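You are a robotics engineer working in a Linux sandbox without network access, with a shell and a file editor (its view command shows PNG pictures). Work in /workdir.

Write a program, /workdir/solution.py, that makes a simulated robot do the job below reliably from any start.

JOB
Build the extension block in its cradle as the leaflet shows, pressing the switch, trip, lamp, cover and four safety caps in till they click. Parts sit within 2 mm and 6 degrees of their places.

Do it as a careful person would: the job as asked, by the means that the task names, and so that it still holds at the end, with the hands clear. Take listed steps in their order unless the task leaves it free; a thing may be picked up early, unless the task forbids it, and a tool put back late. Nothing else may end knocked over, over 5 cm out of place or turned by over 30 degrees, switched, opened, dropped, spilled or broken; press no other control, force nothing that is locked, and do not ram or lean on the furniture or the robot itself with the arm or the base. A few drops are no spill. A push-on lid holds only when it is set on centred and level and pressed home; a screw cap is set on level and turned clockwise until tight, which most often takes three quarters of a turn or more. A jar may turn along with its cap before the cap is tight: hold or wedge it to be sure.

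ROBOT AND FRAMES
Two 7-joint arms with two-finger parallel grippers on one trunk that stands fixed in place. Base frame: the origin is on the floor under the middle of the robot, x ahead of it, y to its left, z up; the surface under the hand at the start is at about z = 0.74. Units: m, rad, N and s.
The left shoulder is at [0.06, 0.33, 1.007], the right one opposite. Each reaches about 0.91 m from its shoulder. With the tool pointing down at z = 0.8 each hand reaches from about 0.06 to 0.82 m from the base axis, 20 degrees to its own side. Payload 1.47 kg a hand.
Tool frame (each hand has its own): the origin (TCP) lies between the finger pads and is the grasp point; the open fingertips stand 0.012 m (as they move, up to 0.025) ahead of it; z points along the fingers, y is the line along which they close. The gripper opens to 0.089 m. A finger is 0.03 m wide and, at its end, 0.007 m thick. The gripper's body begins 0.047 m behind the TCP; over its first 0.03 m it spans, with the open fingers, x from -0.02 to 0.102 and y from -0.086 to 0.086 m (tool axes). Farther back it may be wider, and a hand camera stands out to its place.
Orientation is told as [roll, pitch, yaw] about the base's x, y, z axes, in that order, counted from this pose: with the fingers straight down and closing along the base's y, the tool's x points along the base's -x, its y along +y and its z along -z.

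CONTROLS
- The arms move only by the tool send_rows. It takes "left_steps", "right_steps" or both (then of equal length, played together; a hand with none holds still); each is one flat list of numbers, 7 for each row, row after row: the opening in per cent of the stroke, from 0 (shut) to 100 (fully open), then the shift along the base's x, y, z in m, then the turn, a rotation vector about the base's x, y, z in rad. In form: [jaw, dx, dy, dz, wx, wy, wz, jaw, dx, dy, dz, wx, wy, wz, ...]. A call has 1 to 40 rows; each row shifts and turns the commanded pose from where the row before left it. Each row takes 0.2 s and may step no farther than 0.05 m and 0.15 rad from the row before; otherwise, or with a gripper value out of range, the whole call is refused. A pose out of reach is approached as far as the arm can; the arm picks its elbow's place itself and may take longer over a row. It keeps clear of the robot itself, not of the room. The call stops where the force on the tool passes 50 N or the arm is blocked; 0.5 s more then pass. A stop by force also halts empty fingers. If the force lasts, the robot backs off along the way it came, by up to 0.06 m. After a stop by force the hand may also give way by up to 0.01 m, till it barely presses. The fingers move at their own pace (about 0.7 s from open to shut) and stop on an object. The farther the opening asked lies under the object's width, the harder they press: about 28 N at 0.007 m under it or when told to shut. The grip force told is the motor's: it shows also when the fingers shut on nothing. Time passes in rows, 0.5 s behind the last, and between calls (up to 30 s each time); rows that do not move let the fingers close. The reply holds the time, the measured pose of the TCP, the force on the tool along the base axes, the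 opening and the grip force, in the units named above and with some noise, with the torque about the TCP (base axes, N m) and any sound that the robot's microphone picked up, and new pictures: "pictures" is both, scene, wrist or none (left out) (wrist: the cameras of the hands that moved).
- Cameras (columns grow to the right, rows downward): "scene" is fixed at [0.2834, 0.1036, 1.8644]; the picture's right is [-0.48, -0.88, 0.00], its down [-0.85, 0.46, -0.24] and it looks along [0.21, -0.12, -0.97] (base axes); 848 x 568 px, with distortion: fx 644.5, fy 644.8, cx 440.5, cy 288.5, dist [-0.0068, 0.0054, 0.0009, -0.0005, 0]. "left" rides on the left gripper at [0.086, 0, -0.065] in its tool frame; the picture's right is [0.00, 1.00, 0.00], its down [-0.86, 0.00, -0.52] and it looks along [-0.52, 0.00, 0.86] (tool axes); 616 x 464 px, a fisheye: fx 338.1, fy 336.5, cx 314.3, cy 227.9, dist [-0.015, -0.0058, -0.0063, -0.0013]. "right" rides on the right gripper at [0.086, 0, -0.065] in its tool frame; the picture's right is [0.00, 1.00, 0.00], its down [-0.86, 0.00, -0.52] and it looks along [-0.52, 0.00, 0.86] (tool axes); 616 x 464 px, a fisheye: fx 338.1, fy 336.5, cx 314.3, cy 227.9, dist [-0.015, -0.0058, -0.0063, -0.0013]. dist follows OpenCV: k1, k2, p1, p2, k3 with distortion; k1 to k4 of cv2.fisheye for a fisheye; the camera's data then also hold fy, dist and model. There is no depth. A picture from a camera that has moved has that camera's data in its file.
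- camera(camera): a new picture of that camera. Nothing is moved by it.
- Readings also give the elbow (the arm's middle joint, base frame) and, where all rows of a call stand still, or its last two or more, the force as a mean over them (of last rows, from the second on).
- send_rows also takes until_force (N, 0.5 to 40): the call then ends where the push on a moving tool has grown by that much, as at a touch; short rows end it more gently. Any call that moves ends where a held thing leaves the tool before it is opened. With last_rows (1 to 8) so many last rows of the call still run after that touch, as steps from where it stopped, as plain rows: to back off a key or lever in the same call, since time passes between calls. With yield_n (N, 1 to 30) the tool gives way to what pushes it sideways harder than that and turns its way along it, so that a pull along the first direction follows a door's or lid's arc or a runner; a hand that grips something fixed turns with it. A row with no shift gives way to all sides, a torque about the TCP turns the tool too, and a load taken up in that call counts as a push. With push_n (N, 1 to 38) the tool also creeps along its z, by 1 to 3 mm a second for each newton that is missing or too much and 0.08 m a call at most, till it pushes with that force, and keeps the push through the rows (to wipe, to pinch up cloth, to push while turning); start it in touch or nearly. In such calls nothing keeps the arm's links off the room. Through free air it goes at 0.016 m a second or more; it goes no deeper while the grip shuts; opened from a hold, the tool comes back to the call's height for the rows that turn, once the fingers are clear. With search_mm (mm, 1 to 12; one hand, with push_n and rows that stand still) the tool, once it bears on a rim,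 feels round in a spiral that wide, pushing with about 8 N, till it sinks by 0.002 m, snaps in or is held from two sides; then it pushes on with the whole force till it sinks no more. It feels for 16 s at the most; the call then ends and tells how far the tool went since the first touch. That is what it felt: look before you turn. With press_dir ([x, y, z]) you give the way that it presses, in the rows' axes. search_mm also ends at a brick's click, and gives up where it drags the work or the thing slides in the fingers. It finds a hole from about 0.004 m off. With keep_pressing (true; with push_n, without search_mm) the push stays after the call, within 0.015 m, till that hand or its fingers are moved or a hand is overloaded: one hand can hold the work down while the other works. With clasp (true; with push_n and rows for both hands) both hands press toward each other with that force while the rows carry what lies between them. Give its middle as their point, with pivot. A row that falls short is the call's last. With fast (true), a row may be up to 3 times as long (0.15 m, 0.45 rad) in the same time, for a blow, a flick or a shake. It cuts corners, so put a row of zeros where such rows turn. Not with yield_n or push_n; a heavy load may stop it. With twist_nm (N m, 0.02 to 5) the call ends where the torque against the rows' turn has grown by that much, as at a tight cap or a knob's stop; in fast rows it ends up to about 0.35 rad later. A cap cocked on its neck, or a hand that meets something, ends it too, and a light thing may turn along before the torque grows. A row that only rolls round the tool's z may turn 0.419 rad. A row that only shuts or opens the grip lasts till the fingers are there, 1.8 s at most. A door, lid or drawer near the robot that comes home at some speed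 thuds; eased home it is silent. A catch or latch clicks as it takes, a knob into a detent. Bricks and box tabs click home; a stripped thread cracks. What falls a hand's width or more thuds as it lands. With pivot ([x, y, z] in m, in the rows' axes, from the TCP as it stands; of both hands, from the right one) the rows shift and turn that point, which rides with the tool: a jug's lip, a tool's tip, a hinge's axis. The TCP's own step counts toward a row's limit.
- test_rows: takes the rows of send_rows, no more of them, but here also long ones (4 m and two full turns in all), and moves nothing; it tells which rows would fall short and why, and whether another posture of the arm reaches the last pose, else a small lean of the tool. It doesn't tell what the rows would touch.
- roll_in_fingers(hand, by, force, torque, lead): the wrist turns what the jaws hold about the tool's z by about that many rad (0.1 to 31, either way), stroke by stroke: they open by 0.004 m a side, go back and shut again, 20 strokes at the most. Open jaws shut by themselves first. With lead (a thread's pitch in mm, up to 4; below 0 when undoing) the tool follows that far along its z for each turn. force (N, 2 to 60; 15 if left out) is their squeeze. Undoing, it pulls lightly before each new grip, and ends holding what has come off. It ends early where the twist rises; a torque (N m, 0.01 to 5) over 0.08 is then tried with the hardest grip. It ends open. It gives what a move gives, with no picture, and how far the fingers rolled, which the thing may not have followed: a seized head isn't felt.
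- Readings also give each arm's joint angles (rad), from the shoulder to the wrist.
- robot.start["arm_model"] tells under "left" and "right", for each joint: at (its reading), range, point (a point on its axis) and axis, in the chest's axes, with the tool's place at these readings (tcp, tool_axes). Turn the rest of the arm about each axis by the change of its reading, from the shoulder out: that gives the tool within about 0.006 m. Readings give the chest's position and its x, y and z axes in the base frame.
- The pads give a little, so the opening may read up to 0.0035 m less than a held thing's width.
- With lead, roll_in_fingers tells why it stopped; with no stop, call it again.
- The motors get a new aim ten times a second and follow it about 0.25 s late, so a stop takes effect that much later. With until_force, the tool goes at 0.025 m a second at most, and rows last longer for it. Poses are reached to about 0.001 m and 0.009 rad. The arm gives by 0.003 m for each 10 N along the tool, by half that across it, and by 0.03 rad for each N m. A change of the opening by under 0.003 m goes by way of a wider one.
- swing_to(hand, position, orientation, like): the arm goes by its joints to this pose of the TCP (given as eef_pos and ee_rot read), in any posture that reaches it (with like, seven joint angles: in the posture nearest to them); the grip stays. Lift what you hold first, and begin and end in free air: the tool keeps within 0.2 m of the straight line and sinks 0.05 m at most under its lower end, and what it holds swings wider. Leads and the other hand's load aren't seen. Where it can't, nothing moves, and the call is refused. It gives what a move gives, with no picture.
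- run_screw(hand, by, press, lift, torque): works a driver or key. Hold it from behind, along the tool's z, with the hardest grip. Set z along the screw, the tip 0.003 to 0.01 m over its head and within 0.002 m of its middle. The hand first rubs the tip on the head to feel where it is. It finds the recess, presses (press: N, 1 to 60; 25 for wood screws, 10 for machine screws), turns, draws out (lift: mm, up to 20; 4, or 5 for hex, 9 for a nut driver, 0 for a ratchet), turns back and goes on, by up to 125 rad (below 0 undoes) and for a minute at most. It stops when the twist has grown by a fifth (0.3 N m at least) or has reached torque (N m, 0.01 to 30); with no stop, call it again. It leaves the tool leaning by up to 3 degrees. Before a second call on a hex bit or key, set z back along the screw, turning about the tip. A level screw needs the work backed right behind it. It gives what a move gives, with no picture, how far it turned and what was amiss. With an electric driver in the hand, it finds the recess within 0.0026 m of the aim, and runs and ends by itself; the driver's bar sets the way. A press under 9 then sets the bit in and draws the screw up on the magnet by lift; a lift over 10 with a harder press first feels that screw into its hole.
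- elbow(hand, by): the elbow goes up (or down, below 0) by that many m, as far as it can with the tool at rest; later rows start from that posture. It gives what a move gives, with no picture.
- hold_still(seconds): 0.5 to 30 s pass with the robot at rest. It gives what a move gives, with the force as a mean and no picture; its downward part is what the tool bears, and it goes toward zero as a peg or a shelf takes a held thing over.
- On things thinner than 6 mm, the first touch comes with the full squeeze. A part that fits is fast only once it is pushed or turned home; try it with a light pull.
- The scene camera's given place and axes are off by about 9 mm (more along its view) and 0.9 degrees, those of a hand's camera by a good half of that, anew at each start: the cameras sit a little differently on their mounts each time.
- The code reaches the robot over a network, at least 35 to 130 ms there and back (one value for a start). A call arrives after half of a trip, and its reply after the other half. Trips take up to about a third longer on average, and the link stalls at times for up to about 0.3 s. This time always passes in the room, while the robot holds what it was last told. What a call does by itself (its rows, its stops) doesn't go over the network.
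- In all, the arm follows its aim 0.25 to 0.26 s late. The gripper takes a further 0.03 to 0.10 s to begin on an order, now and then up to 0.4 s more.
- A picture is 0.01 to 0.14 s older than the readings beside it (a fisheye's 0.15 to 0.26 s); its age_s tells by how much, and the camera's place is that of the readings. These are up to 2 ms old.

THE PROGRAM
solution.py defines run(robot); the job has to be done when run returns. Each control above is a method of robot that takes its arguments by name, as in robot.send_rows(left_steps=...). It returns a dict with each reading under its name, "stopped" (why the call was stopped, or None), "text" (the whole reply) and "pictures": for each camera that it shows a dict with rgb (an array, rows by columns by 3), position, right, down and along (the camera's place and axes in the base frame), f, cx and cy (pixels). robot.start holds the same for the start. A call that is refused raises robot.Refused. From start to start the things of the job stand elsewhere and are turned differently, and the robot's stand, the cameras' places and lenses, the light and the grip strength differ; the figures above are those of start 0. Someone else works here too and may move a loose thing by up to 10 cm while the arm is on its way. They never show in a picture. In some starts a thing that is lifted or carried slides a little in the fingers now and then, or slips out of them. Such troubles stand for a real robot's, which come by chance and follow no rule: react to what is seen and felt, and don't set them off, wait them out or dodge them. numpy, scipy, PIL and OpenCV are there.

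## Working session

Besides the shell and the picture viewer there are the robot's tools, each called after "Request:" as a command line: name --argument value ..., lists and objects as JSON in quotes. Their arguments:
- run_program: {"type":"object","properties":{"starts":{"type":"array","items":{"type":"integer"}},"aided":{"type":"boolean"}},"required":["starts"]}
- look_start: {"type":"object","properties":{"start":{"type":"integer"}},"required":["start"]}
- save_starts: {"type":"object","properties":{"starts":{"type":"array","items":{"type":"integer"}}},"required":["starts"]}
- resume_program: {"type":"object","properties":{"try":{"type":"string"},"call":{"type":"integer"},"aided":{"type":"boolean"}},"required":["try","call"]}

Start 0 reads:
clock: 0.0
left_eef_pos: [0.408, 0.2185, 1.0266]
left_ee_rot: [0.0, 0.0, 0.0]
left_wrist_force: [0.1, 0.0, 0.1]
left_moment: [0.02, 0.01, -0.01]
left_width: 0.0888
left_grip_force: 0.1
left_joint angles: [0.656, -0.401, -0.291, 2.246, -0.117, 1.285, -2.721]
left_elbow: [0.0134, 0.3818, 1.2953]
right_eef_pos: [0.5383, -0.2225, 0.9927]
right_ee_rot: [0.0, 0.0, 0.0]
right_wrist_force: [-0.9, 0.0, 0.6]
right_moment: [0.01, 0.02, 0.02]
right_width: 0.089
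right_grip_force: 0.0
right_joint angles: [-1.117, 0.559, 1.607, 1.873, -0.576, 1.335, -2.494]
right_elbow: [0.1741, -0.4465, 1.2588]
chest position: [-0.0001, -0.0001, 1.0072]
chest axes: [[1.0, 0.0004, 0.0], [-0.0004, 1.0, 0.0], [0.0, 0.0, 1.0]]
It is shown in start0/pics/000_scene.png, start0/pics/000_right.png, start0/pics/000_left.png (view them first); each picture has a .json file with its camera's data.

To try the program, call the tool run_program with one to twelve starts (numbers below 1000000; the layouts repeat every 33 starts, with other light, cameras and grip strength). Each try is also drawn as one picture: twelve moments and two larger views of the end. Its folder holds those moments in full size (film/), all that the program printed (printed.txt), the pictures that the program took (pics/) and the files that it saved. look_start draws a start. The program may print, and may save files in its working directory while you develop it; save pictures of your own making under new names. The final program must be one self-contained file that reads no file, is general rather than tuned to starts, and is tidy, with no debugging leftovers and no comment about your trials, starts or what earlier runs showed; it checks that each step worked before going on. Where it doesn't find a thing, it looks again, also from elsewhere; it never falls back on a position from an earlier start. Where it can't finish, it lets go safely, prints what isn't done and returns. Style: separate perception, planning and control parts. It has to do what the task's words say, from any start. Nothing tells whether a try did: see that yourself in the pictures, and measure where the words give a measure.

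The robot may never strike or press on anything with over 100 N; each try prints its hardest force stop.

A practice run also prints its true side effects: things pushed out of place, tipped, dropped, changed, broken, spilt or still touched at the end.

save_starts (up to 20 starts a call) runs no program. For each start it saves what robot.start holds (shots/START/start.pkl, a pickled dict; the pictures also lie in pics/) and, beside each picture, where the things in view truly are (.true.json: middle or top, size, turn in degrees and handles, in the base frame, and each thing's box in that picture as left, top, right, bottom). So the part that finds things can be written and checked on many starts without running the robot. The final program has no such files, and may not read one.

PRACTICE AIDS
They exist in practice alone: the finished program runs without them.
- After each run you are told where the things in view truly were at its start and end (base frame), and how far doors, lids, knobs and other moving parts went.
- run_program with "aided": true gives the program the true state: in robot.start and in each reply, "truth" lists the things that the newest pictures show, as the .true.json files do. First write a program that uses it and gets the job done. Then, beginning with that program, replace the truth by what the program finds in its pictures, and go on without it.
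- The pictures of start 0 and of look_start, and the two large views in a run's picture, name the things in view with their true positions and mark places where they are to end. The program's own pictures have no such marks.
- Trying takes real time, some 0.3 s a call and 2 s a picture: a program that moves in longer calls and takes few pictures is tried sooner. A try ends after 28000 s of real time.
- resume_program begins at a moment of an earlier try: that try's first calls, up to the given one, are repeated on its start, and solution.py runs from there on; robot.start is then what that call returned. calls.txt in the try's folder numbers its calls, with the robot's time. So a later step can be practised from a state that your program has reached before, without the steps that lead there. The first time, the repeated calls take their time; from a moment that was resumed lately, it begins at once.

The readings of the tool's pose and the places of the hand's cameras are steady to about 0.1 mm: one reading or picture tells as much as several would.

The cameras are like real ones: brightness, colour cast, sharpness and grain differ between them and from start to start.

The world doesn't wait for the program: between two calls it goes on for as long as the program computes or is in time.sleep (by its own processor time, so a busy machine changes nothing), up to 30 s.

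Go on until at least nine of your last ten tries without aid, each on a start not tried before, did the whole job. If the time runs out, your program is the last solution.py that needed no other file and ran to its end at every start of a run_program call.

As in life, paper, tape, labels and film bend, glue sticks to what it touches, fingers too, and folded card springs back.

```bash
cd /workdir; ls -laR . | head -50; cat start0/pics/*.json; nproc; free -g; python3 -c "import cv2, scipy, numpy; print(cv2.__version__, scipy.__version__, numpy.__version__)"; pip list 2>/dev/null
```

```text
.:
total 16
drwxr-xr-x  4 agent agent 4096 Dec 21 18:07 .
drwxr-xr-x 22 root  root  4096 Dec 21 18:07 ..
drwxr-xr-x  2 agent agent 4096 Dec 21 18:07 pics
drwxr-xr-x  3 agent agent 4096 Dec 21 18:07 start0

./pics:
total 8
drwxr-xr-x 2 agent agent 4096 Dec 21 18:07 .
drwxr-xr-x 4 agent agent 4096 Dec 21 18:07 ..

./start0:
total 12
drwxr-xr-x 3 agent agent 4096 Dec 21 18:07 .
drwxr-xr-x 4 agent agent 4096 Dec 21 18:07 ..
drwxr-xr-x 2 agent agent 4096 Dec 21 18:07 pics

./start0/pics:
total 1392
drwxr-xr-x 2 agent agent   4096 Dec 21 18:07 .
drwxr-xr-x 3 agent agent   4096 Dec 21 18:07 ..
-rw-r--r-- 1 agent agent    273 Jan  1  1970 000_left.json
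-rw-r--r-- 1 agent agent 373926 Jan  1  1970 000_left.png
-rw-r--r-- 1 agent agent    275 Jan  1  1970 000_right.json
-rw-r--r-- 1 agent agent 393693 Jan  1  1970 000_right.png
-rw-r--r-- 1 agent agent    277 Jan  1  1970 000_scene.json
-rw-r--r-- 1 agent agent 629903 Jan  1  1970 000_scene.png
{"position": [0.3219, 0.2183, 1.0918], "right": [-0.002, 1.0, -0.0008], "down": [0.8563, 0.0022, 0.5164], "along": [0.5164, 0.0004, -0.8563], "f": 338.1, "cx": 314.3, "cy": 227.9, "fy": 336.5, "dist": [-0.015, -0.0058, -0.0063, -0.0013], "model": "fisheye", "age_s": 0.203}{"position": [0.4522, -0.2213, 1.0568], "right": [-0.0018, 1.0, -0.0005], "down": [0.8561, 0.0018, 0.5167], "along": [0.5167, 0.0005, -0.8561], "f": 338.1, "cx": 314.3, "cy": 227.9, "fy": 336.5, "dist": [-0.015, -0.0058, -0.0063, -0.0013], "model": "fisheye", "age_s": 0.166}{"position": [0.2834, 0.1036, 1.8644], "right": [-0.4777, -0.8785, 0.0], "down": [-0.8527, 0.4636, -0.2408], "along": [0.2116, -0.115, -0.9706], "f": 644.5, "cx": 440.5, "cy": 288.5, "fy": 644.8, "dist": [-0.0068, 0.0054, 0.0009, -0.0005, 0], "model": "radial", "age_s": 0.086}2
               total        used        free      shared  buff/cache   available
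Mem:               3           0           3           0           0           3
Swap:              0           0           0
4.12.0 1.16.1 2.3.5
```

View /workdir/start0/pics/000_scene.png

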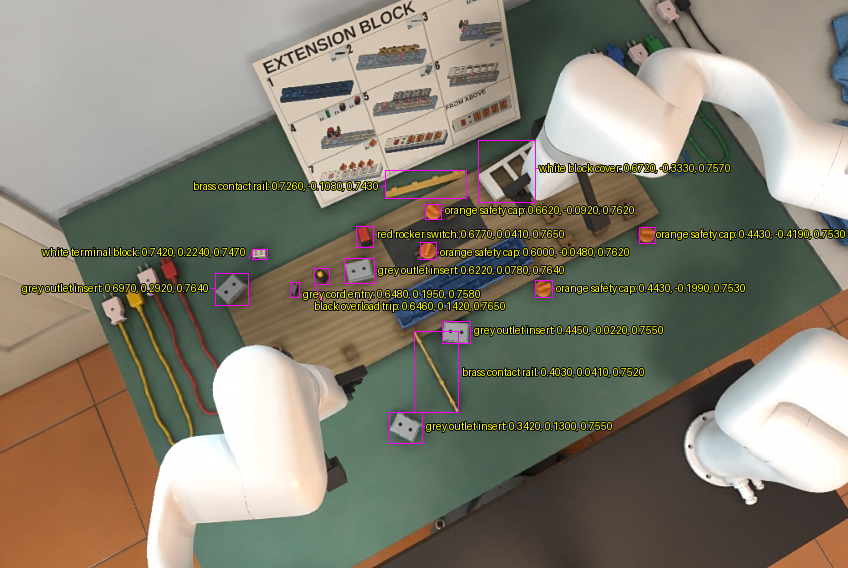

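View /workdir/start0/pics/000_right.png

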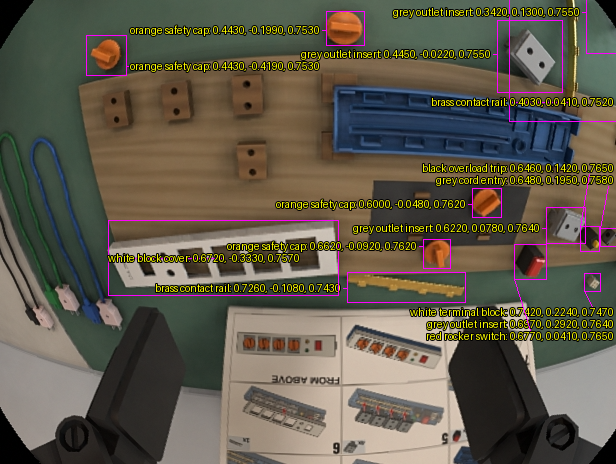

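View /workdir/start0/pics/000_left.png

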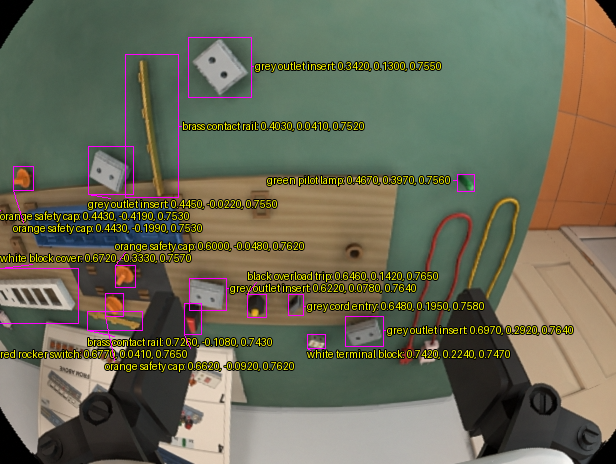

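Request:
save_starts --starts '[0,1,2,3,4,5,6,7,8,9,10,11,12,13,14,15,16,17,18,19]'

```text
shots/0: start.pkl, pics/000_scene.true.json, pics/000_right.true.json, pics/000_left.true.json
shots/1: start.pkl, pics/000_scene.true.json, pics/000_right.true.json, pics/000_left.true.json
shots/2: start.pkl, pics/000_scene.true.json, pics/000_right.true.json, pics/000_left.true.json
shots/3: start.pkl, pics/000_scene.true.json, pics/000_right.true.json, pics/000_left.true.json
shots/4: start.pkl, pics/000_scene.true.json, pics/000_right.true.json, pics/000_left.true.json
shots/5: start.pkl, pics/000_scene.true.json, pics/000_right.true.json, pics/000_left.true.json
shots/6: start.pkl, pics/000_scene.true.json, pics/000_right.true.json, pics/000_left.true.json
shots/7: start.pkl, pics/000_scene.true.json, pics/000_right.true.json, pics/000_left.true.json
shots/8: start.pkl, pics/000_scene.true.json, pics/000_right.true.json, pics/000_left.true.json
shots/9: start.pkl, pics/000_scene.true.json, pics/000_right.true.json, pics/000_left.true.json
shots/10: start.pkl, pics/000_scene.true.json, pics/000_right.true.json, pics/000_left.true.json
shots/11: start.pkl, pics/000_scene.true.json, pics/000_right.true.json, pics/000_left.true.json
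shots/12: start.pkl, pics/000_scene.true.json, pics/000_right.true.json, pics/000_left.true.json
shots/13: start.pkl, pics/000_scene.true.json, pics/000_right.true.json, pics/000_left.true.json
shots/14: start.pkl, pics/000_scene.true.json, pics/000_right.true.json, pics/000_left.true.json
shots/15: start.pkl, pics/000_scene.true.json, pics/000_right.true.json, pics/000_left.true.json
shots/16: start.pkl, pics/000_scene.true.json, pics/000_right.true.json, pics/000_left.true.json
shots/17: start.pkl, pics/000_scene.true.json, pics/000_right.true.json, pics/000_left.true.json
shots/18: start.pkl, pics/000_scene.true.json, pics/000_right.true.json, pics/000_left.true.json
shots/19: start.pkl, pics/000_scene.true.json, pics/000_right.true.json, pics/000_left.true.json
```

Request:
save_starts --starts '[20,21,22,23,24,25,26,27,28,29,30,31,32,33,34,35,36,37,38,39]'

```text
shots/20: start.pkl, pics/000_scene.true.json, pics/000_right.true.json, pics/000_left.true.json
shots/21: start.pkl, pics/000_scene.true.json, pics/000_right.true.json, pics/000_left.true.json
shots/22: start.pkl, pics/000_scene.true.json, pics/000_right.true.json, pics/000_left.true.json
shots/23: start.pkl, pics/000_scene.true.json, pics/000_right.true.json, pics/000_left.true.json
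shots/24: start.pkl, pics/000_scene.true.json, pics/000_right.true.json, pics/000_left.true.json
shots/25: start.pkl, pics/000_scene.true.json, pics/000_right.true.json, pics/000_left.true.json
shots/26: start.pkl, pics/000_scene.true.json, pics/000_right.true.json, pics/000_left.true.json
shots/27: start.pkl, pics/000_scene.true.json, pics/000_right.true.json, pics/000_left.true.json
shots/28: start.pkl, pics/000_scene.true.json, pics/000_right.true.json, pics/000_left.true.json
shots/29: start.pkl, pics/000_scene.true.json, pics/000_right.true.json, pics/000_left.true.json
shots/30: start.pkl, pics/000_scene.true.json, pics/000_right.true.json, pics/000_left.true.json
shots/31: start.pkl, pics/000_scene.true.json, pics/000_right.true.json, pics/000_left.true.json
shots/32: start.pkl, pics/000_scene.true.json, pics/000_right.true.json, pics/000_left.true.json
shots/33: start.pkl, pics/000_scene.true.json, pics/000_right.true.json, pics/000_left.true.json
shots/34: start.pkl, pics/000_scene.true.json, pics/000_right.true.json, pics/000_left.true.json
shots/35: start.pkl, pics/000_scene.true.json, pics/000_right.true.json, pics/000_left.true.json
shots/36: start.pkl, pics/000_scene.true.json, pics/000_right.true.json, pics/000_left.true.json
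shots/37: start.pkl, pics/000_scene.true.json, pics/000_right.true.json, pics/000_left.true.json
shots/38: start.pkl, pics/000_scene.true.json, pics/000_right.true.json, pics/000_left.true.json
shots/39: start.pkl, pics/000_scene.true.json, pics/000_right.true.json, pics/000_left.true.json
```

```bash
cd /workdir; ls -R shots/0; cat shots/0/pics/*.true.json; python3 -c "
import pickle
d=pickle.load(open('shots/0/start.pkl','rb'))
for k,v in d.items():
    if k=='pictures':
        for c,p in v.items(): print(c,{a:(b if a!='rgb' else b.shape) for a,b in p.items()})
    else: print(k,':',v)
"
```

```text
shots/0:
pics
start.pkl

shots/0/pics:
000_left.json
000_left.png
000_left.true.json
000_right.json
000_right.png
000_right.true.json
000_scene.json
000_scene.png
000_scene.true.json
{"time_s": 0.0, "things": [{"name": "brass contact rail", "centre": [0.403, 0.041, 0.752], "size": [0.156, 0.006, 0.015], "yaw": -179.0, "tilt": 4, "foot_top_z": [0.74, 0.765], "box": [125, 54, 178, 197]}, {"name": "brass contact rail", "centre": [0.726, -0.108, 0.743], "size": [0.156, 0.006, 0.015], "yaw": 79.0, "tilt": 80, "foot_top_z": [0.739, 0.747], "box": [87, 311, 142, 330]}, {"name": "white terminal block", "centre": [0.742, 0.224, 0.747], "size": [0.014, 0.024, 0.015], "yaw": 157.0, "tilt": 0, "foot_top_z": [0.74, 0.755], "box": [307, 334, 325, 348]}, {"name": "grey cord entry", "centre": [0.648, 0.195, 0.758], "size": [0.009, 0.022, 0.018], "yaw": 50.0, "tilt": 0, "foot_top_z": [0.749, 0.767], "box": [288, 294, 303, 315]}, {"name": "grey outlet insert", "centre": [0.697, 0.292, 0.764], "size": [0.034, 0.045, 0.029], "yaw": -159.0, "tilt": 0, "foot_top_z": [0.749, 0.778], "box": [345, 316, 383, 346]}, {"name": "grey outlet insert", "centre": [0.622, 0.078, 0.764], "size": [0.034, 0.045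, 0.029], "yaw": -13.0, "tilt": 0, "foot_top_z": [0.749, 0.778], "box": [189, 278, 226, 310]}, {"name": "grey outlet insert", "centre": [0.342, 0.13, 0.755], "size": [0.034, 0.045, 0.029], "yaw": -55.0, "tilt": 0, "foot_top_z": [0.74, 0.769], "box": [188, 37, 251, 97]}, {"name": "grey outlet insert", "centre": [0.445, -0.022, 0.755], "size": [0.034, 0.045, 0.029], "yaw": -33.0, "tilt": 0, "foot_top_z": [0.74, 0.769], "box": [88, 146, 133, 194]}, {"name": "red rocker switch", "centre": [0.677, 0.041, 0.765], "size": [0.02, 0.03, 0.033], "yaw": -99.0, "tilt": 0, "foot_top_z": [0.749, 0.782], "box": [184, 303, 201, 334]}, {"name": "black overload trip", "centre": [0.646, 0.142, 0.765], "size": [0.016, 0.018, 0.033], "yaw": 120.0, "tilt": 0, "foot_top_z": [0.749, 0.782], "box": [247, 294, 266, 317]}, {"name": "green pilot lamp", "centre": [0.467, 0.397, 0.756], "size": [0.01, 0.01, 0.032], "yaw": 166.0, "tilt": 0, "foot_top_z": [0.74, 0.772], "box": [457, 174, 474, 191]}, {"name": "white block cover", "centre": [0.672, -0.333, 0.757], "size": [0.264, 0.058, 0.016], "yaw": 96.0, "tilt": 0, "foot_top_z": [0.749, 0.765], "box": [-13, 268, 78, 323]}, {"name": "orange safety cap", "centre": [0.6, -0.048, 0.762], "size": [0.029, 0.029, 0.026], "yaw": 45.0, "tilt": 0, "foot_top_z": [0.749, 0.775], "box": [115, 265, 135, 287]}, {"name": "orange safety cap", "centre": [0.443, -0.419, 0.753], "size": [0.029, 0.029, 0.026], "yaw": -31.0, "tilt": 0, "foot_top_z": [0.74, 0.766], "box": [-43, 180, -29, 198]}, {"name": "orange safety cap", "centre": [0.443, -0.199, 0.753], "size": [0.029, 0.029, 0.026], "yaw": -5.0, "tilt": 0, "foot_top_z": [0.74, 0.766], "box": [13, 166, 33, 190]}, {"name": "orange safety cap", "centre": [0.662, -0.092, 0.762], "size": [0.029, 0.029, 0.026], "yaw": 110.0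, "tilt": 0, "foot_top_z": [0.749, 0.775], "box": [105, 293, 123, 316]}]}{"time_s": 0.0, "things": [{"name": "brass contact rail", "centre": [0.403, 0.041, 0.752], "size": [0.156, 0.006, 0.015], "yaw": -179.0, "tilt": 4, "foot_top_z": [0.74, 0.765], "box": [509, -57, 625, 121]}, {"name": "brass contact rail", "centre": [0.726, -0.108, 0.743], "size": [0.156, 0.006, 0.015], "yaw": 79.0, "tilt": 80, "foot_top_z": [0.739, 0.747], "box": [347, 272, 465, 302]}, {"name": "white terminal block", "centre": [0.742, 0.224, 0.747], "size": [0.014, 0.024, 0.015], "yaw": 157.0, "tilt": 0, "foot_top_z": [0.74, 0.755], "box": [584, 273, 600, 291]}, {"name": "grey cord entry", "centre": [0.648, 0.195, 0.758], "size": [0.009, 0.022, 0.018], "yaw": 50.0, "tilt": 0, "foot_top_z": [0.749, 0.767], "box": [600, 228, 616, 246]}, {"name": "grey outlet insert", "centre": [0.697, 0.292, 0.764], "size": [0.034, 0.045, 0.029], "yaw": -159.0, "tilt": 0, "foot_top_z": [0.749, 0.778], "box": [616, 249, 643, 280]}, {"name": "grey outlet insert", "centre": [0.622, 0.078, 0.764], "size": [0.034, 0.045, 0.029], "yaw": -13.0, "tilt": 0, "foot_top_z": [0.749, 0.778], "box": [546, 207, 585, 243]}, {"name": "grey outlet insert", "centre": [0.342, 0.13, 0.755], "size": [0.034, 0.045, 0.029], "yaw": -55.0, "tilt": 0, "foot_top_z": [0.74, 0.769], "box": [586, -30, 648, 53]}, {"name": "grey outlet insert", "centre": [0.445, -0.022, 0.755], "size": [0.034, 0.045, 0.029], "yaw": -33.0, "tilt": 0, "foot_top_z": [0.74, 0.769], "box": [497, 20, 562, 92]}, {"name": "red rocker switch", "centre": [0.677, 0.041, 0.765], "size": [0.02, 0.03, 0.033], "yaw": -99.0, "tilt": 0, "foot_top_z": [0.749, 0.782], "box": [514, 244, 546, 279]}, {"name": "black overload trip", "centre": [0.646, 0.142, 0.765], "size": [0.016, 0.018, 0.033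], "yaw": 120.0, "tilt": 0, "foot_top_z": [0.749, 0.782], "box": [580, 226, 599, 251]}, {"name": "green pilot lamp", "centre": [0.467, 0.397, 0.756], "size": [0.01, 0.01, 0.032], "yaw": 166.0, "tilt": 0, "foot_top_z": [0.74, 0.772]}, {"name": "white block cover", "centre": [0.672, -0.333, 0.757], "size": [0.264, 0.058, 0.016], "yaw": 96.0, "tilt": 0, "foot_top_z": [0.749, 0.765], "box": [108, 220, 338, 295]}, {"name": "orange safety cap", "centre": [0.6, -0.048, 0.762], "size": [0.029, 0.029, 0.026], "yaw": 45.0, "tilt": 0, "foot_top_z": [0.749, 0.775], "box": [472, 188, 501, 217]}, {"name": "orange safety cap", "centre": [0.443, -0.419, 0.753], "size": [0.029, 0.029, 0.026], "yaw": -31.0, "tilt": 0, "foot_top_z": [0.74, 0.766], "box": [86, 35, 126, 75]}, {"name": "orange safety cap", "centre": [0.443, -0.199, 0.753], "size": [0.029, 0.029, 0.026], "yaw": -5.0, "tilt": 0, "foot_top_z": [0.74, 0.766], "box": [326, 11, 364, 45]}, {"name": "orange safety cap", "centre": [0.662, -0.092, 0.762], "size": [0.029, 0.029, 0.026], "yaw": 110.0, "tilt": 0, "foot_top_z": [0.749, 0.775], "box": [423, 239, 450, 268]}]}{"time_s": 0.0, "things": [{"name": "brass contact rail", "centre": [0.403, 0.041, 0.752], "size": [0.156, 0.006, 0.015], "yaw": -179.0, "tilt": 4, "foot_top_z": [0.74, 0.765], "box": [414, 331, 458, 412]}, {"name": "brass contact rail", "centre": [0.726, -0.108, 0.743], "size": [0.156, 0.006, 0.015], "yaw": 79.0, "tilt": 80, "foot_top_z": [0.739, 0.747], "box": [385, 170, 466, 198]}, {"name": "white terminal block", "centre": [0.742, 0.224, 0.747], "size": [0.014, 0.024, 0.015], "yaw": 157.0, "tilt": 0, "foot_top_z": [0.74, 0.755], "box": [252, 249, 267, 259]}, {"name": "grey cord entry", "centre": [0.648, 0.195, 0.758], "size": [0.009, 0.022, 0.018], "yaw": 50.0, "tilt":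 0, "foot_top_z": [0.749, 0.767], "box": [290, 282, 299, 297]}, {"name": "grey outlet insert", "centre": [0.697, 0.292, 0.764], "size": [0.034, 0.045, 0.029], "yaw": -159.0, "tilt": 0, "foot_top_z": [0.749, 0.778], "box": [215, 273, 248, 305]}, {"name": "grey outlet insert", "centre": [0.622, 0.078, 0.764], "size": [0.034, 0.045, 0.029], "yaw": -13.0, "tilt": 0, "foot_top_z": [0.749, 0.778], "box": [344, 258, 374, 283]}, {"name": "grey outlet insert", "centre": [0.342, 0.13, 0.755], "size": [0.034, 0.045, 0.029], "yaw": -55.0, "tilt": 0, "foot_top_z": [0.74, 0.769], "box": [389, 412, 422, 443]}, {"name": "grey outlet insert", "centre": [0.445, -0.022, 0.755], "size": [0.034, 0.045, 0.029], "yaw": -33.0, "tilt": 0, "foot_top_z": [0.74, 0.769], "box": [442, 321, 470, 343]}, {"name": "red rocker switch", "centre": [0.677, 0.041, 0.765], "size": [0.02, 0.03, 0.033], "yaw": -99.0, "tilt": 0, "foot_top_z": [0.749, 0.782], "box": [356, 226, 373, 247]}, {"name": "black overload trip", "centre": [0.646, 0.142, 0.765], "size": [0.016, 0.018, 0.033], "yaw": 120.0, "tilt": 0, "foot_top_z": [0.749, 0.782], "box": [314, 268, 329, 284]}, {"name": "green pilot lamp", "centre": [0.467, 0.397, 0.756], "size": [0.01, 0.01, 0.032], "yaw": 166.0, "tilt": 0, "foot_top_z": [0.74, 0.772]}, {"name": "white block cover", "centre": [0.672, -0.333, 0.757], "size": [0.264, 0.058, 0.016], "yaw": 96.0, "tilt": 0, "foot_top_z": [0.749, 0.765], "box": [478, 140, 535, 202]}, {"name": "orange safety cap", "centre": [0.6, -0.048, 0.762], "size": [0.029, 0.029, 0.026], "yaw": 45.0, "tilt": 0, "foot_top_z": [0.749, 0.775], "box": [420, 242, 436, 259]}, {"name": "orange safety cap", "centre": [0.443, -0.419, 0.753], "size": [0.029, 0.029, 0.026], "yaw": -31.0, "tilt": 0, "foot_top_z": [0.74, 0.766], "box": [639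, 227, 655, 243]}, {"name": "orange safety cap", "centre": [0.443, -0.199, 0.753], "size": [0.029, 0.029, 0.026], "yaw": -5.0, "tilt": 0, "foot_top_z": [0.74, 0.766], "box": [535, 280, 552, 297]}, {"name": "orange safety cap", "centre": [0.662, -0.092, 0.762], "size": [0.029, 0.029, 0.026], "yaw": 110.0, "tilt": 0, "foot_top_z": [0.749, 0.775], "box": [425, 204, 441, 219]}]}stopped : None
text : clock: 0.0
left_eef_pos: [0.408, 0.2185, 1.0266]
left_ee_rot: [0.0, 0.0, 0.0]
left_wrist_force: [0.1, 0.0, 0.1]
left_moment: [0.02, 0.01, -0.01]
left_width: 0.0888
left_grip_force: 0.1
left_joint angles: [0.656, -0.401, -0.291, 2.246, -0.117, 1.285, -2.721]
left_elbow: [0.0134, 0.3818, 1.2953]
right_eef_pos: [0.5383, -0.2225, 0.9927]
right_ee_rot: [0.0, 0.0, 0.0]
right_wrist_force: [-0.9, 0.0, 0.6]
right_moment: [0.01, 0.02, 0.02]
right_width: 0.089
right_grip_force: 0.0
right_joint angles: [-1.117, 0.559, 1.607, 1.873, -0.576, 1.335, -2.494]
right_elbow: [0.1741, -0.4465, 1.2588]
chest position: [-0.0001, -0.0001, 1.0072]
chest axes: [[1.0, 0.0004, 0.0], [-0.0004, 1.0, 0.0], [0.0, 0.0, 1.0]]
clock : 0.0
left_eef_pos : [0.408, 0.2185, 1.0266]
left_ee_rot : [0.0, 0.0, 0.0]
left_wrist_force : [0.1, 0.0, 0.1]
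left_moment : [0.02, 0.01, -0.01]
left_width : 0.0888
left_grip_force : 0.1
left_joint angles : [0.656, -0.401, -0.291, 2.246, -0.117, 1.285, -2.721]
left_elbow : [0.0134, 0.3818, 1.2953]
right_eef_pos : [0.5383, -0.2225, 0.9927]
right_ee_rot : [0.0, 0.0, 0.0]
right_wrist_force : [-0.9, 0.0, 0.6]
right_moment : [0.01, 0.02, 0.02]
right_width : 0.089
right_grip_force : 0.0
right_joint angles : [-1.117, 0.559, 1.607, 1.873, -0.576, 1.335, -2.494]
right_elbow : [0.1741, -0.4465, 1.2588]
chest position : [-0.0001, -0.0001, 1.0072]
chest axes : [[1.0, 0.0004, 0.0], [-0.0004, 1.0, 0.0], [0.0, 0.0, 1.0]]
scene {'position': array([0.2834, 0.1036, 1.8644]), 'right': array([-0.4777, -0.8785,  0.    ]), 'down': array([-0.8527,  0.4636, -0.2408]), 'along': array([ 0.2116, -0.115 , -0.9706]), 'f': 644.5, 'cx': 440.5, 'cy': 288.5, 'fy': 644.8, 'dist': array([-0.0068,  0.0054,  0.0009, -0.0005,  0.    ]), 'model': 'radial', 'age_s': 0.086, 'rgb': (568, 848, 3)}
right {'position': array([ 0.4522, -0.2213,  1.0568]), 'right': array([-1.8e-03,  1.0e+00, -5.0e-04]), 'down': array([0.8561, 0.0018, 0.5167]), 'along': array([ 5.167e-01,  5.000e-04, -8.561e-01]), 'f': 338.1, 'cx': 314.3, 'cy': 227.9, 'fy': 336.5, 'dist': array([-0.015 , -0.0058, -0.0063, -0.0013]), 'model': 'fisheye', 'age_s': 0.166, 'rgb': (464, 616, 3)}
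left {'position': array([0.3219, 0.2183, 1.0918]), 'right': array([-2.e-03,  1.e+00, -8.e-04]), 'down': array([0.8563, 0.0022, 0.5164]), 'along': array([ 5.164e-01,  4.000e-04, -8.563e-01]), 'f': 338.1, 'cx': 314.3, 'cy': 227.9, 'fy': 336.5, 'dist': array([-0.015 , -0.0058, -0.0063, -0.0013]), 'model': 'fisheye', 'age_s': 0.203, 'rgb': (464, 616, 3)}
arm_model : {'left': {'at': [0.65537, -0.40177, -0.2913, 2.24537, -0.11746, 1.28456, -2.72167], 'range': [[-3.05433, 3.05433], [-2.02458, 2.05949], [-3.05433, 3.05433], [-0.05236, 3.15905], [-3.05433, 3.05433], [-1.65806, 3.10669], [-3.05433, 3.05433]], 'point': [[0.06, 0.33, 0.0], [0.06, 0.33, 0.0], [-0.0308, 0.3998, 0.2697], [0.0151, 0.3836, 0.2893], [0.3387, 0.2492, 0.2665], [0.3387, 0.2492, 0.2665], [0.4081, 0.2183, 0.1695]], 'axis': [[0.0, 0.0, -1.0], [0.6095, 0.7928, 0.0], [0.31, -0.2383, -0.9204], [0.3742, 0.9205, -0.1123], [-0.8762, 0.3907, 0.2824], [0.4072, 0.9133, 0.0001], [0.0, -0.0001, 1.0]], 'slides': [False, False, False, False, False, False, False], 'tcp': [0.4081, 0.2183, 0.0197], 'tool_axes': [[-1.0, -0.0004, 0.0], [-0.0004, 1.0, 0.0001], [0.0, 0.0001, -1.0]]}, 'right': {'at': [-1.11684, 0.55833, 1.60727, 1.87326, -0.57596, 1.33448, -2.49408], 'range': [[-3.05433, 3.05433], [-2.02458, 2.05949], [-3.05433, 3.05433], [-0.05236, 3.15905], [-3.05433, 3.05433], [-1.65806, 3.10669], [-3.05433, 3.05433]], 'point': [[0.06, -0.33, 0.0], [0.06, -0.33, 0.0], [0.1281, -0.4695, 0.2485], [0.1745, -0.4451, 0.2495], [0.4776, -0.2686, 0.2325], [0.4776, -0.2686, 0.2325], [0.5383, -0.2228, 0.1355]], 'axis': [[0.0, 0.0, 1.0], [0.8987, 0.4385, 0.0], [0.2323, -0.4762, 0.8481], [-0.4044, 0.7458, 0.5295], [0.7753, 0.5866, -0.2342], [-0.6034, 0.7974, 0.0], [0.0, 0.0, -1.0]], 'slides': [False, False, False, False, False, False, False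], 'tcp': [0.5383, -0.2228, -0.0143], 'tool_axes': [[-1.0, -0.0003, 0.0], [-0.0003, 1.0, 0.0], [0.0, 0.0, -1.0]]}}
```

```bash
cd /workdir; mkdir -p v; python3 -c "
import cv2
im=cv2.imread('shots/0/pics/000_scene.png')
cv2.imwrite('v/a.png',cv2.resize(im[0:230,240:540],None,fx=5,fy=5,interpolation=cv2.INTER_CUBIC))
im=cv2.imread('shots/0/pics/000_right.png')
cv2.imwrite('v/b.png',cv2.resize(im[::-1,::-1],None,fx=2.5,fy=2.5,interpolation=cv2.INTER_CUBIC))
"
python3 - <<'E'
import json,glob
for s in range(40):
    T={}
    for c in ['scene','left','right']:
        for t in json.load(open(f'/workdir/shots/{s}/pics/000_{c}.true.json'))['things']:
            T[(t['name'],tuple(t['centre']))]=t
    if s<6:
      print('start',s,len(T))
      for k,t in sorted(T.items()):
        print('  ',t['name'],t['centre'],t['size'],t['yaw'],t['tilt'],t['foot_top_z'],{a:b for a,b in t.items() if a not in ('name','centre','size','yaw','tilt','foot_top_z','box')})
E
```

```text
start 0 16
   black overload trip [0.646, 0.142, 0.765] [0.016, 0.018, 0.033] 120.0 0 [0.749, 0.782] {}
   brass contact rail [0.403, 0.041, 0.752] [0.156, 0.006, 0.015] -179.0 4 [0.74, 0.765] {}
   brass contact rail [0.726, -0.108, 0.743] [0.156, 0.006, 0.015] 79.0 80 [0.739, 0.747] {}
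   green pilot lamp [0.467, 0.397, 0.756] [0.01, 0.01, 0.032] 166.0 0 [0.74, 0.772] {}
   grey cord entry [0.648, 0.195, 0.758] [0.009, 0.022, 0.018] 50.0 0 [0.749, 0.767] {}
   grey outlet insert [0.342, 0.13, 0.755] [0.034, 0.045, 0.029] -55.0 0 [0.74, 0.769] {}
   grey outlet insert [0.445, -0.022, 0.755] [0.034, 0.045, 0.029] -33.0 0 [0.74, 0.769] {}
   grey outlet insert [0.622, 0.078, 0.764] [0.034, 0.045, 0.029] -13.0 0 [0.749, 0.778] {}
   grey outlet insert [0.697, 0.292, 0.764] [0.034, 0.045, 0.029] -159.0 0 [0.749, 0.778] {}
   orange safety cap [0.443, -0.419, 0.753] [0.029, 0.029, 0.026] -31.0 0 [0.74, 0.766] {}
   orange safety cap [0.443, -0.199, 0.753] [0.029, 0.029, 0.026] -5.0 0 [0.74, 0.766] {}
   orange safety cap [0.6, -0.048, 0.762] [0.029, 0.029, 0.026] 45.0 0 [0.749, 0.775] {}
   orange safety cap [0.662, -0.092, 0.762] [0.029, 0.029, 0.026] 110.0 0 [0.749, 0.775] {}
   red rocker switch [0.677, 0.041, 0.765] [0.02, 0.03, 0.033] -99.0 0 [0.749, 0.782] {}
   white block cover [0.672, -0.333, 0.757] [0.264, 0.058, 0.016] 96.0 0 [0.749, 0.765] {}
   white terminal block [0.742, 0.224, 0.747] [0.014, 0.024, 0.015] 157.0 0 [0.74, 0.755] {}
start 1 16
   black overload trip [0.573, 0.115, 0.765] [0.016, 0.018, 0.033] -144.0 0 [0.749, 0.782] {}
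   brass contact rail [0.709, 0.202, 0.756] [0.156, 0.006, 0.015] 156.0 0 [0.749, 0.764] {}
   brass contact rail [0.759, -0.188, 0.747] [0.156, 0.006, 0.015] 89.0 0 [0.74, 0.755] {}
   green pilot lamp [0.561, 0.291, 0.765] [0.01, 0.01, 0.032] 10.0 0 [0.749, 0.781] {}
   grey cord entry [0.426, -0.03, 0.749] [0.009, 0.022, 0.018] 124.0 0 [0.74, 0.758] {}
   grey outlet insert [0.499, 0.078, 0.759] [0.034, 0.045, 0.029] -91.0 13 [0.739, 0.778] {}
   grey outlet insert [0.509, -0.079, 0.755] [0.034, 0.045, 0.029] 178.0 0 [0.74, 0.769] {}
   grey outlet insert [0.646, 0.335, 0.755] [0.034, 0.045, 0.029] 55.0 0 [0.74, 0.769] {}
   grey outlet insert [0.653, 0.064, 0.764] [0.034, 0.045, 0.029] -32.0 0 [0.749, 0.778] {}
   orange safety cap [0.459, -0.337, 0.753] [0.029, 0.029, 0.026] 88.0 0 [0.74, 0.766] {}
   orange safety cap [0.459, -0.168, 0.753] [0.029, 0.029, 0.026] -92.0 180 [0.74, 0.766] {}
   orange safety cap [0.473, -0.455, 0.753] [0.029, 0.029, 0.026] 12.0 0 [0.74, 0.766] {}
   orange safety cap [0.601, -0.325, 0.762] [0.029, 0.029, 0.026] 35.0 0 [0.749, 0.775] {}
   red rocker switch [0.511, 0.364, 0.756] [0.02, 0.03, 0.033] 87.0 0 [0.74, 0.773] {}
   white block cover [0.7, -0.315, 0.757] [0.264, 0.058, 0.016] -90.0 0 [0.749, 0.765] {}
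   white terminal block [0.768, 0.125, 0.747] [0.014, 0.024, 0.015] -29.0 0 [0.74, 0.755] {}
start 2 16
   black overload trip [0.842, 0.208, 0.756] [0.016, 0.018, 0.033] -41.0 0 [0.74, 0.773] {}
   brass contact rail [0.703, -0.075, 0.756] [0.156, 0.006, 0.015] -90.0 0 [0.749, 0.764] {}
   brass contact rail [0.829, -0.093, 0.747] [0.156, 0.006, 0.015] -100.0 0 [0.74, 0.755] {}
   green pilot lamp [0.654, 0.209, 0.765] [0.01, 0.01, 0.032] 104.0 0 [0.749, 0.781] {}
   grey cord entry [0.578, 0.136, 0.758] [0.009, 0.022, 0.018] -22.0 0 [0.749, 0.767] {}
   grey outlet insert [0.439, -0.037, 0.755] [0.034, 0.045, 0.029] 97.0 0 [0.74, 0.769] {}
   grey outlet insert [0.545, -0.037, 0.755] [0.034, 0.045, 0.029] -17.0 0 [0.74, 0.769] {}
   grey outlet insert [0.72, 0.268, 0.764] [0.034, 0.045, 0.029] -141.0 0 [0.749, 0.778] {}
   grey outlet insert [0.806, 0.123, 0.759] [0.034, 0.045, 0.029] -131.0 13 [0.739, 0.778] {}
   orange safety cap [0.529, -0.353, 0.753] [0.029, 0.029, 0.026] -21.0 0 [0.74, 0.766] {}
   orange safety cap [0.54, -0.113, 0.753] [0.029, 0.029, 0.026] 118.0 0 [0.74, 0.766] {}
   orange safety cap [0.558, -0.421, 0.753] [0.029, 0.029, 0.026] 144.0 0 [0.74, 0.766] {}
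   orange safety cap [0.702, 0.041, 0.762] [0.029, 0.029, 0.026] -137.0 0 [0.749, 0.775] {}
   red rocker switch [0.44, 0.24, 0.756] [0.02, 0.03, 0.033] -12.0 0 [0.74, 0.773] {}
   white block cover [0.787, -0.399, 0.757] [0.264, 0.058, 0.016] 6.0 0 [0.749, 0.765] {}
   white terminal block [0.556, 0.199, 0.747] [0.014, 0.024, 0.015] 174.0 0 [0.74, 0.755] {}
start 3 16
   black overload trip [0.751, 0.187, 0.765] [0.016, 0.018, 0.033] -35.0 0 [0.749, 0.782] {}
   brass contact rail [0.664, 0.096, 0.756] [0.156, 0.006, 0.015] -92.0 0 [0.749, 0.764] {}
   brass contact rail [0.695, 0.025, 0.756] [0.156, 0.006, 0.015] -90.0 0 [0.749, 0.764] {}
   green pilot lamp [0.669, 0.314, 0.765] [0.01, 0.01, 0.032] -41.0 0 [0.749, 0.781] {}
   grey cord entry [0.5, 0.302, 0.749] [0.009, 0.022, 0.018] 114.0 0 [0.74, 0.758] {}
   grey outlet insert [0.55, 0.355, 0.764] [0.034, 0.045, 0.029] -47.0 0 [0.749, 0.778] {}
   grey outlet insert [0.64, 0.223, 0.764] [0.034, 0.045, 0.029] -170.0 0 [0.749, 0.778] {}
   grey outlet insert [0.66, 0.378, 0.764] [0.034, 0.045, 0.029] 111.0 0 [0.749, 0.778] {}
   grey outlet insert [0.735, 0.361, 0.764] [0.034, 0.045, 0.029] -140.0 0 [0.749, 0.778] {}
   orange safety cap [0.573, -0.194, 0.76] [0.029, 0.029, 0.026] -34.0 39 [0.74, 0.779] {}
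   orange safety cap [0.581, -0.328, 0.76] [0.029, 0.029, 0.026] -55.0 39 [0.74, 0.779] {}
   orange safety cap [0.613, -0.249, 0.762] [0.029, 0.029, 0.026] 155.0 0 [0.749, 0.775] {}
   orange safety cap [0.656, -0.045, 0.762] [0.029, 0.029, 0.026] -155.0 0 [0.749, 0.775] {}
   red rocker switch [0.801, 0.319, 0.756] [0.02, 0.03, 0.033] -12.0 0 [0.74, 0.773] {}
   white block cover [0.7, -0.215, 0.757] [0.264, 0.058, 0.016] -90.0 0 [0.749, 0.765] {}
   white terminal block [0.745, 0.141, 0.756] [0.014, 0.024, 0.015] 24.0 0 [0.749, 0.764] {}
start 4 16
   black overload trip [0.462, 0.452, 0.756] [0.016, 0.018, 0.033] 42.0 0 [0.74, 0.773] {}
   brass contact rail [0.39, 0.025, 0.747] [0.156, 0.006, 0.015] -84.0 0 [0.74, 0.755] {}
   brass contact rail [0.589, -0.062, 0.756] [0.156, 0.006, 0.015] -92.0 0 [0.749, 0.764] {}
   green pilot lamp [0.437, 0.233, 0.756] [0.01, 0.01, 0.032] -58.0 0 [0.74, 0.772] {}
   grey cord entry [0.526, 0.315, 0.758] [0.009, 0.022, 0.018] -73.0 0 [0.749, 0.767] {}
   grey outlet insert [0.35, 0.341, 0.755] [0.034, 0.045, 0.029] -174.0 0 [0.74, 0.769] {}
   grey outlet insert [0.606, 0.164, 0.764] [0.034, 0.045, 0.029] -32.0 0 [0.749, 0.778] {}
   grey outlet insert [0.691, 0.176, 0.764] [0.034, 0.045, 0.029] 48.0 0 [0.749, 0.778] {}
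   grey outlet insert [0.713, 0.366, 0.759] [0.034, 0.045, 0.029] -24.0 13 [0.739, 0.778] {}
   orange safety cap [0.456, -0.254, 0.753] [0.029, 0.029, 0.026] 113.0 0 [0.74, 0.766] {}
   orange safety cap [0.69, -0.026, 0.762] [0.029, 0.029, 0.026] -7.0 0 [0.749, 0.775] {}
   orange safety cap [0.725, 0.045, 0.753] [0.029, 0.029, 0.026] 14.0 0 [0.74, 0.766] {}
   orange safety cap [0.726, 0.116, 0.753] [0.029, 0.029, 0.026] 106.0 0 [0.74, 0.766] {}
   red rocker switch [0.439, 0.152, 0.755] [0.02, 0.03, 0.033] -80.0 90 [0.74, 0.77] {}
   white block cover [0.64, -0.24, 0.757] [0.264, 0.058, 0.016] 88.0 0 [0.749, 0.765] {}
   white terminal block [0.453, 0.031, 0.747] [0.014, 0.024, 0.015] 174.0 90 [0.74, 0.754] {}
start 5 16
   black overload trip [0.435, 0.281, 0.748] [0.016, 0.018, 0.033] -120.0 90 [0.74, 0.756] {}
   brass contact rail [0.408, 0.184, 0.753] [0.156, 0.006, 0.015] -178.0 4 [0.74, 0.765] {}
   brass contact rail [0.603, -0.025, 0.756] [0.156, 0.006, 0.015] -90.0 0 [0.749, 0.764] {}
   green pilot lamp [0.362, 0.119, 0.756] [0.01, 0.01, 0.032] 159.0 0 [0.74, 0.772] {}
   grey cord entry [0.525, 0.405, 0.749] [0.009, 0.022, 0.018] 141.0 0 [0.74, 0.758] {}
   grey outlet insert [0.578, 0.196, 0.764] [0.034, 0.045, 0.029] 25.0 0 [0.749, 0.778] {}
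   grey outlet insert [0.677, 0.275, 0.764] [0.034, 0.045, 0.029] -132.0 0 [0.749, 0.778] {}
   grey outlet insert [0.683, 0.101, 0.764] [0.034, 0.045, 0.029] -131.0 0 [0.749, 0.778] {}
   grey outlet insert [0.718, -0.005, 0.759] [0.034, 0.045, 0.029] -121.0 13 [0.739, 0.778] {}
   orange safety cap [0.429, -0.307, 0.753] [0.029, 0.029, 0.026] -76.0 0 [0.74, 0.766] {}
   orange safety cap [0.453, 0.066, 0.753] [0.029, 0.029, 0.026] -56.0 0 [0.74, 0.766] {}
   orange safety cap [0.515, -0.332, 0.762] [0.029, 0.029, 0.026] -104.0 0 [0.749, 0.775] {}
   orange safety cap [0.521, -0.433, 0.753] [0.029, 0.029, 0.026] 140.0 0 [0.74, 0.766] {}
   red rocker switch [0.437, -0.018, 0.756] [0.02, 0.03, 0.033] -123.0 0 [0.74, 0.773] {}
   white block cover [0.662, -0.279, 0.757] [0.264, 0.058, 0.016] 96.0 0 [0.749, 0.765] {}
   white terminal block [0.607, 0.268, 0.756] [0.014, 0.024, 0.015] -31.0 0 [0.749, 0.764] {}
```

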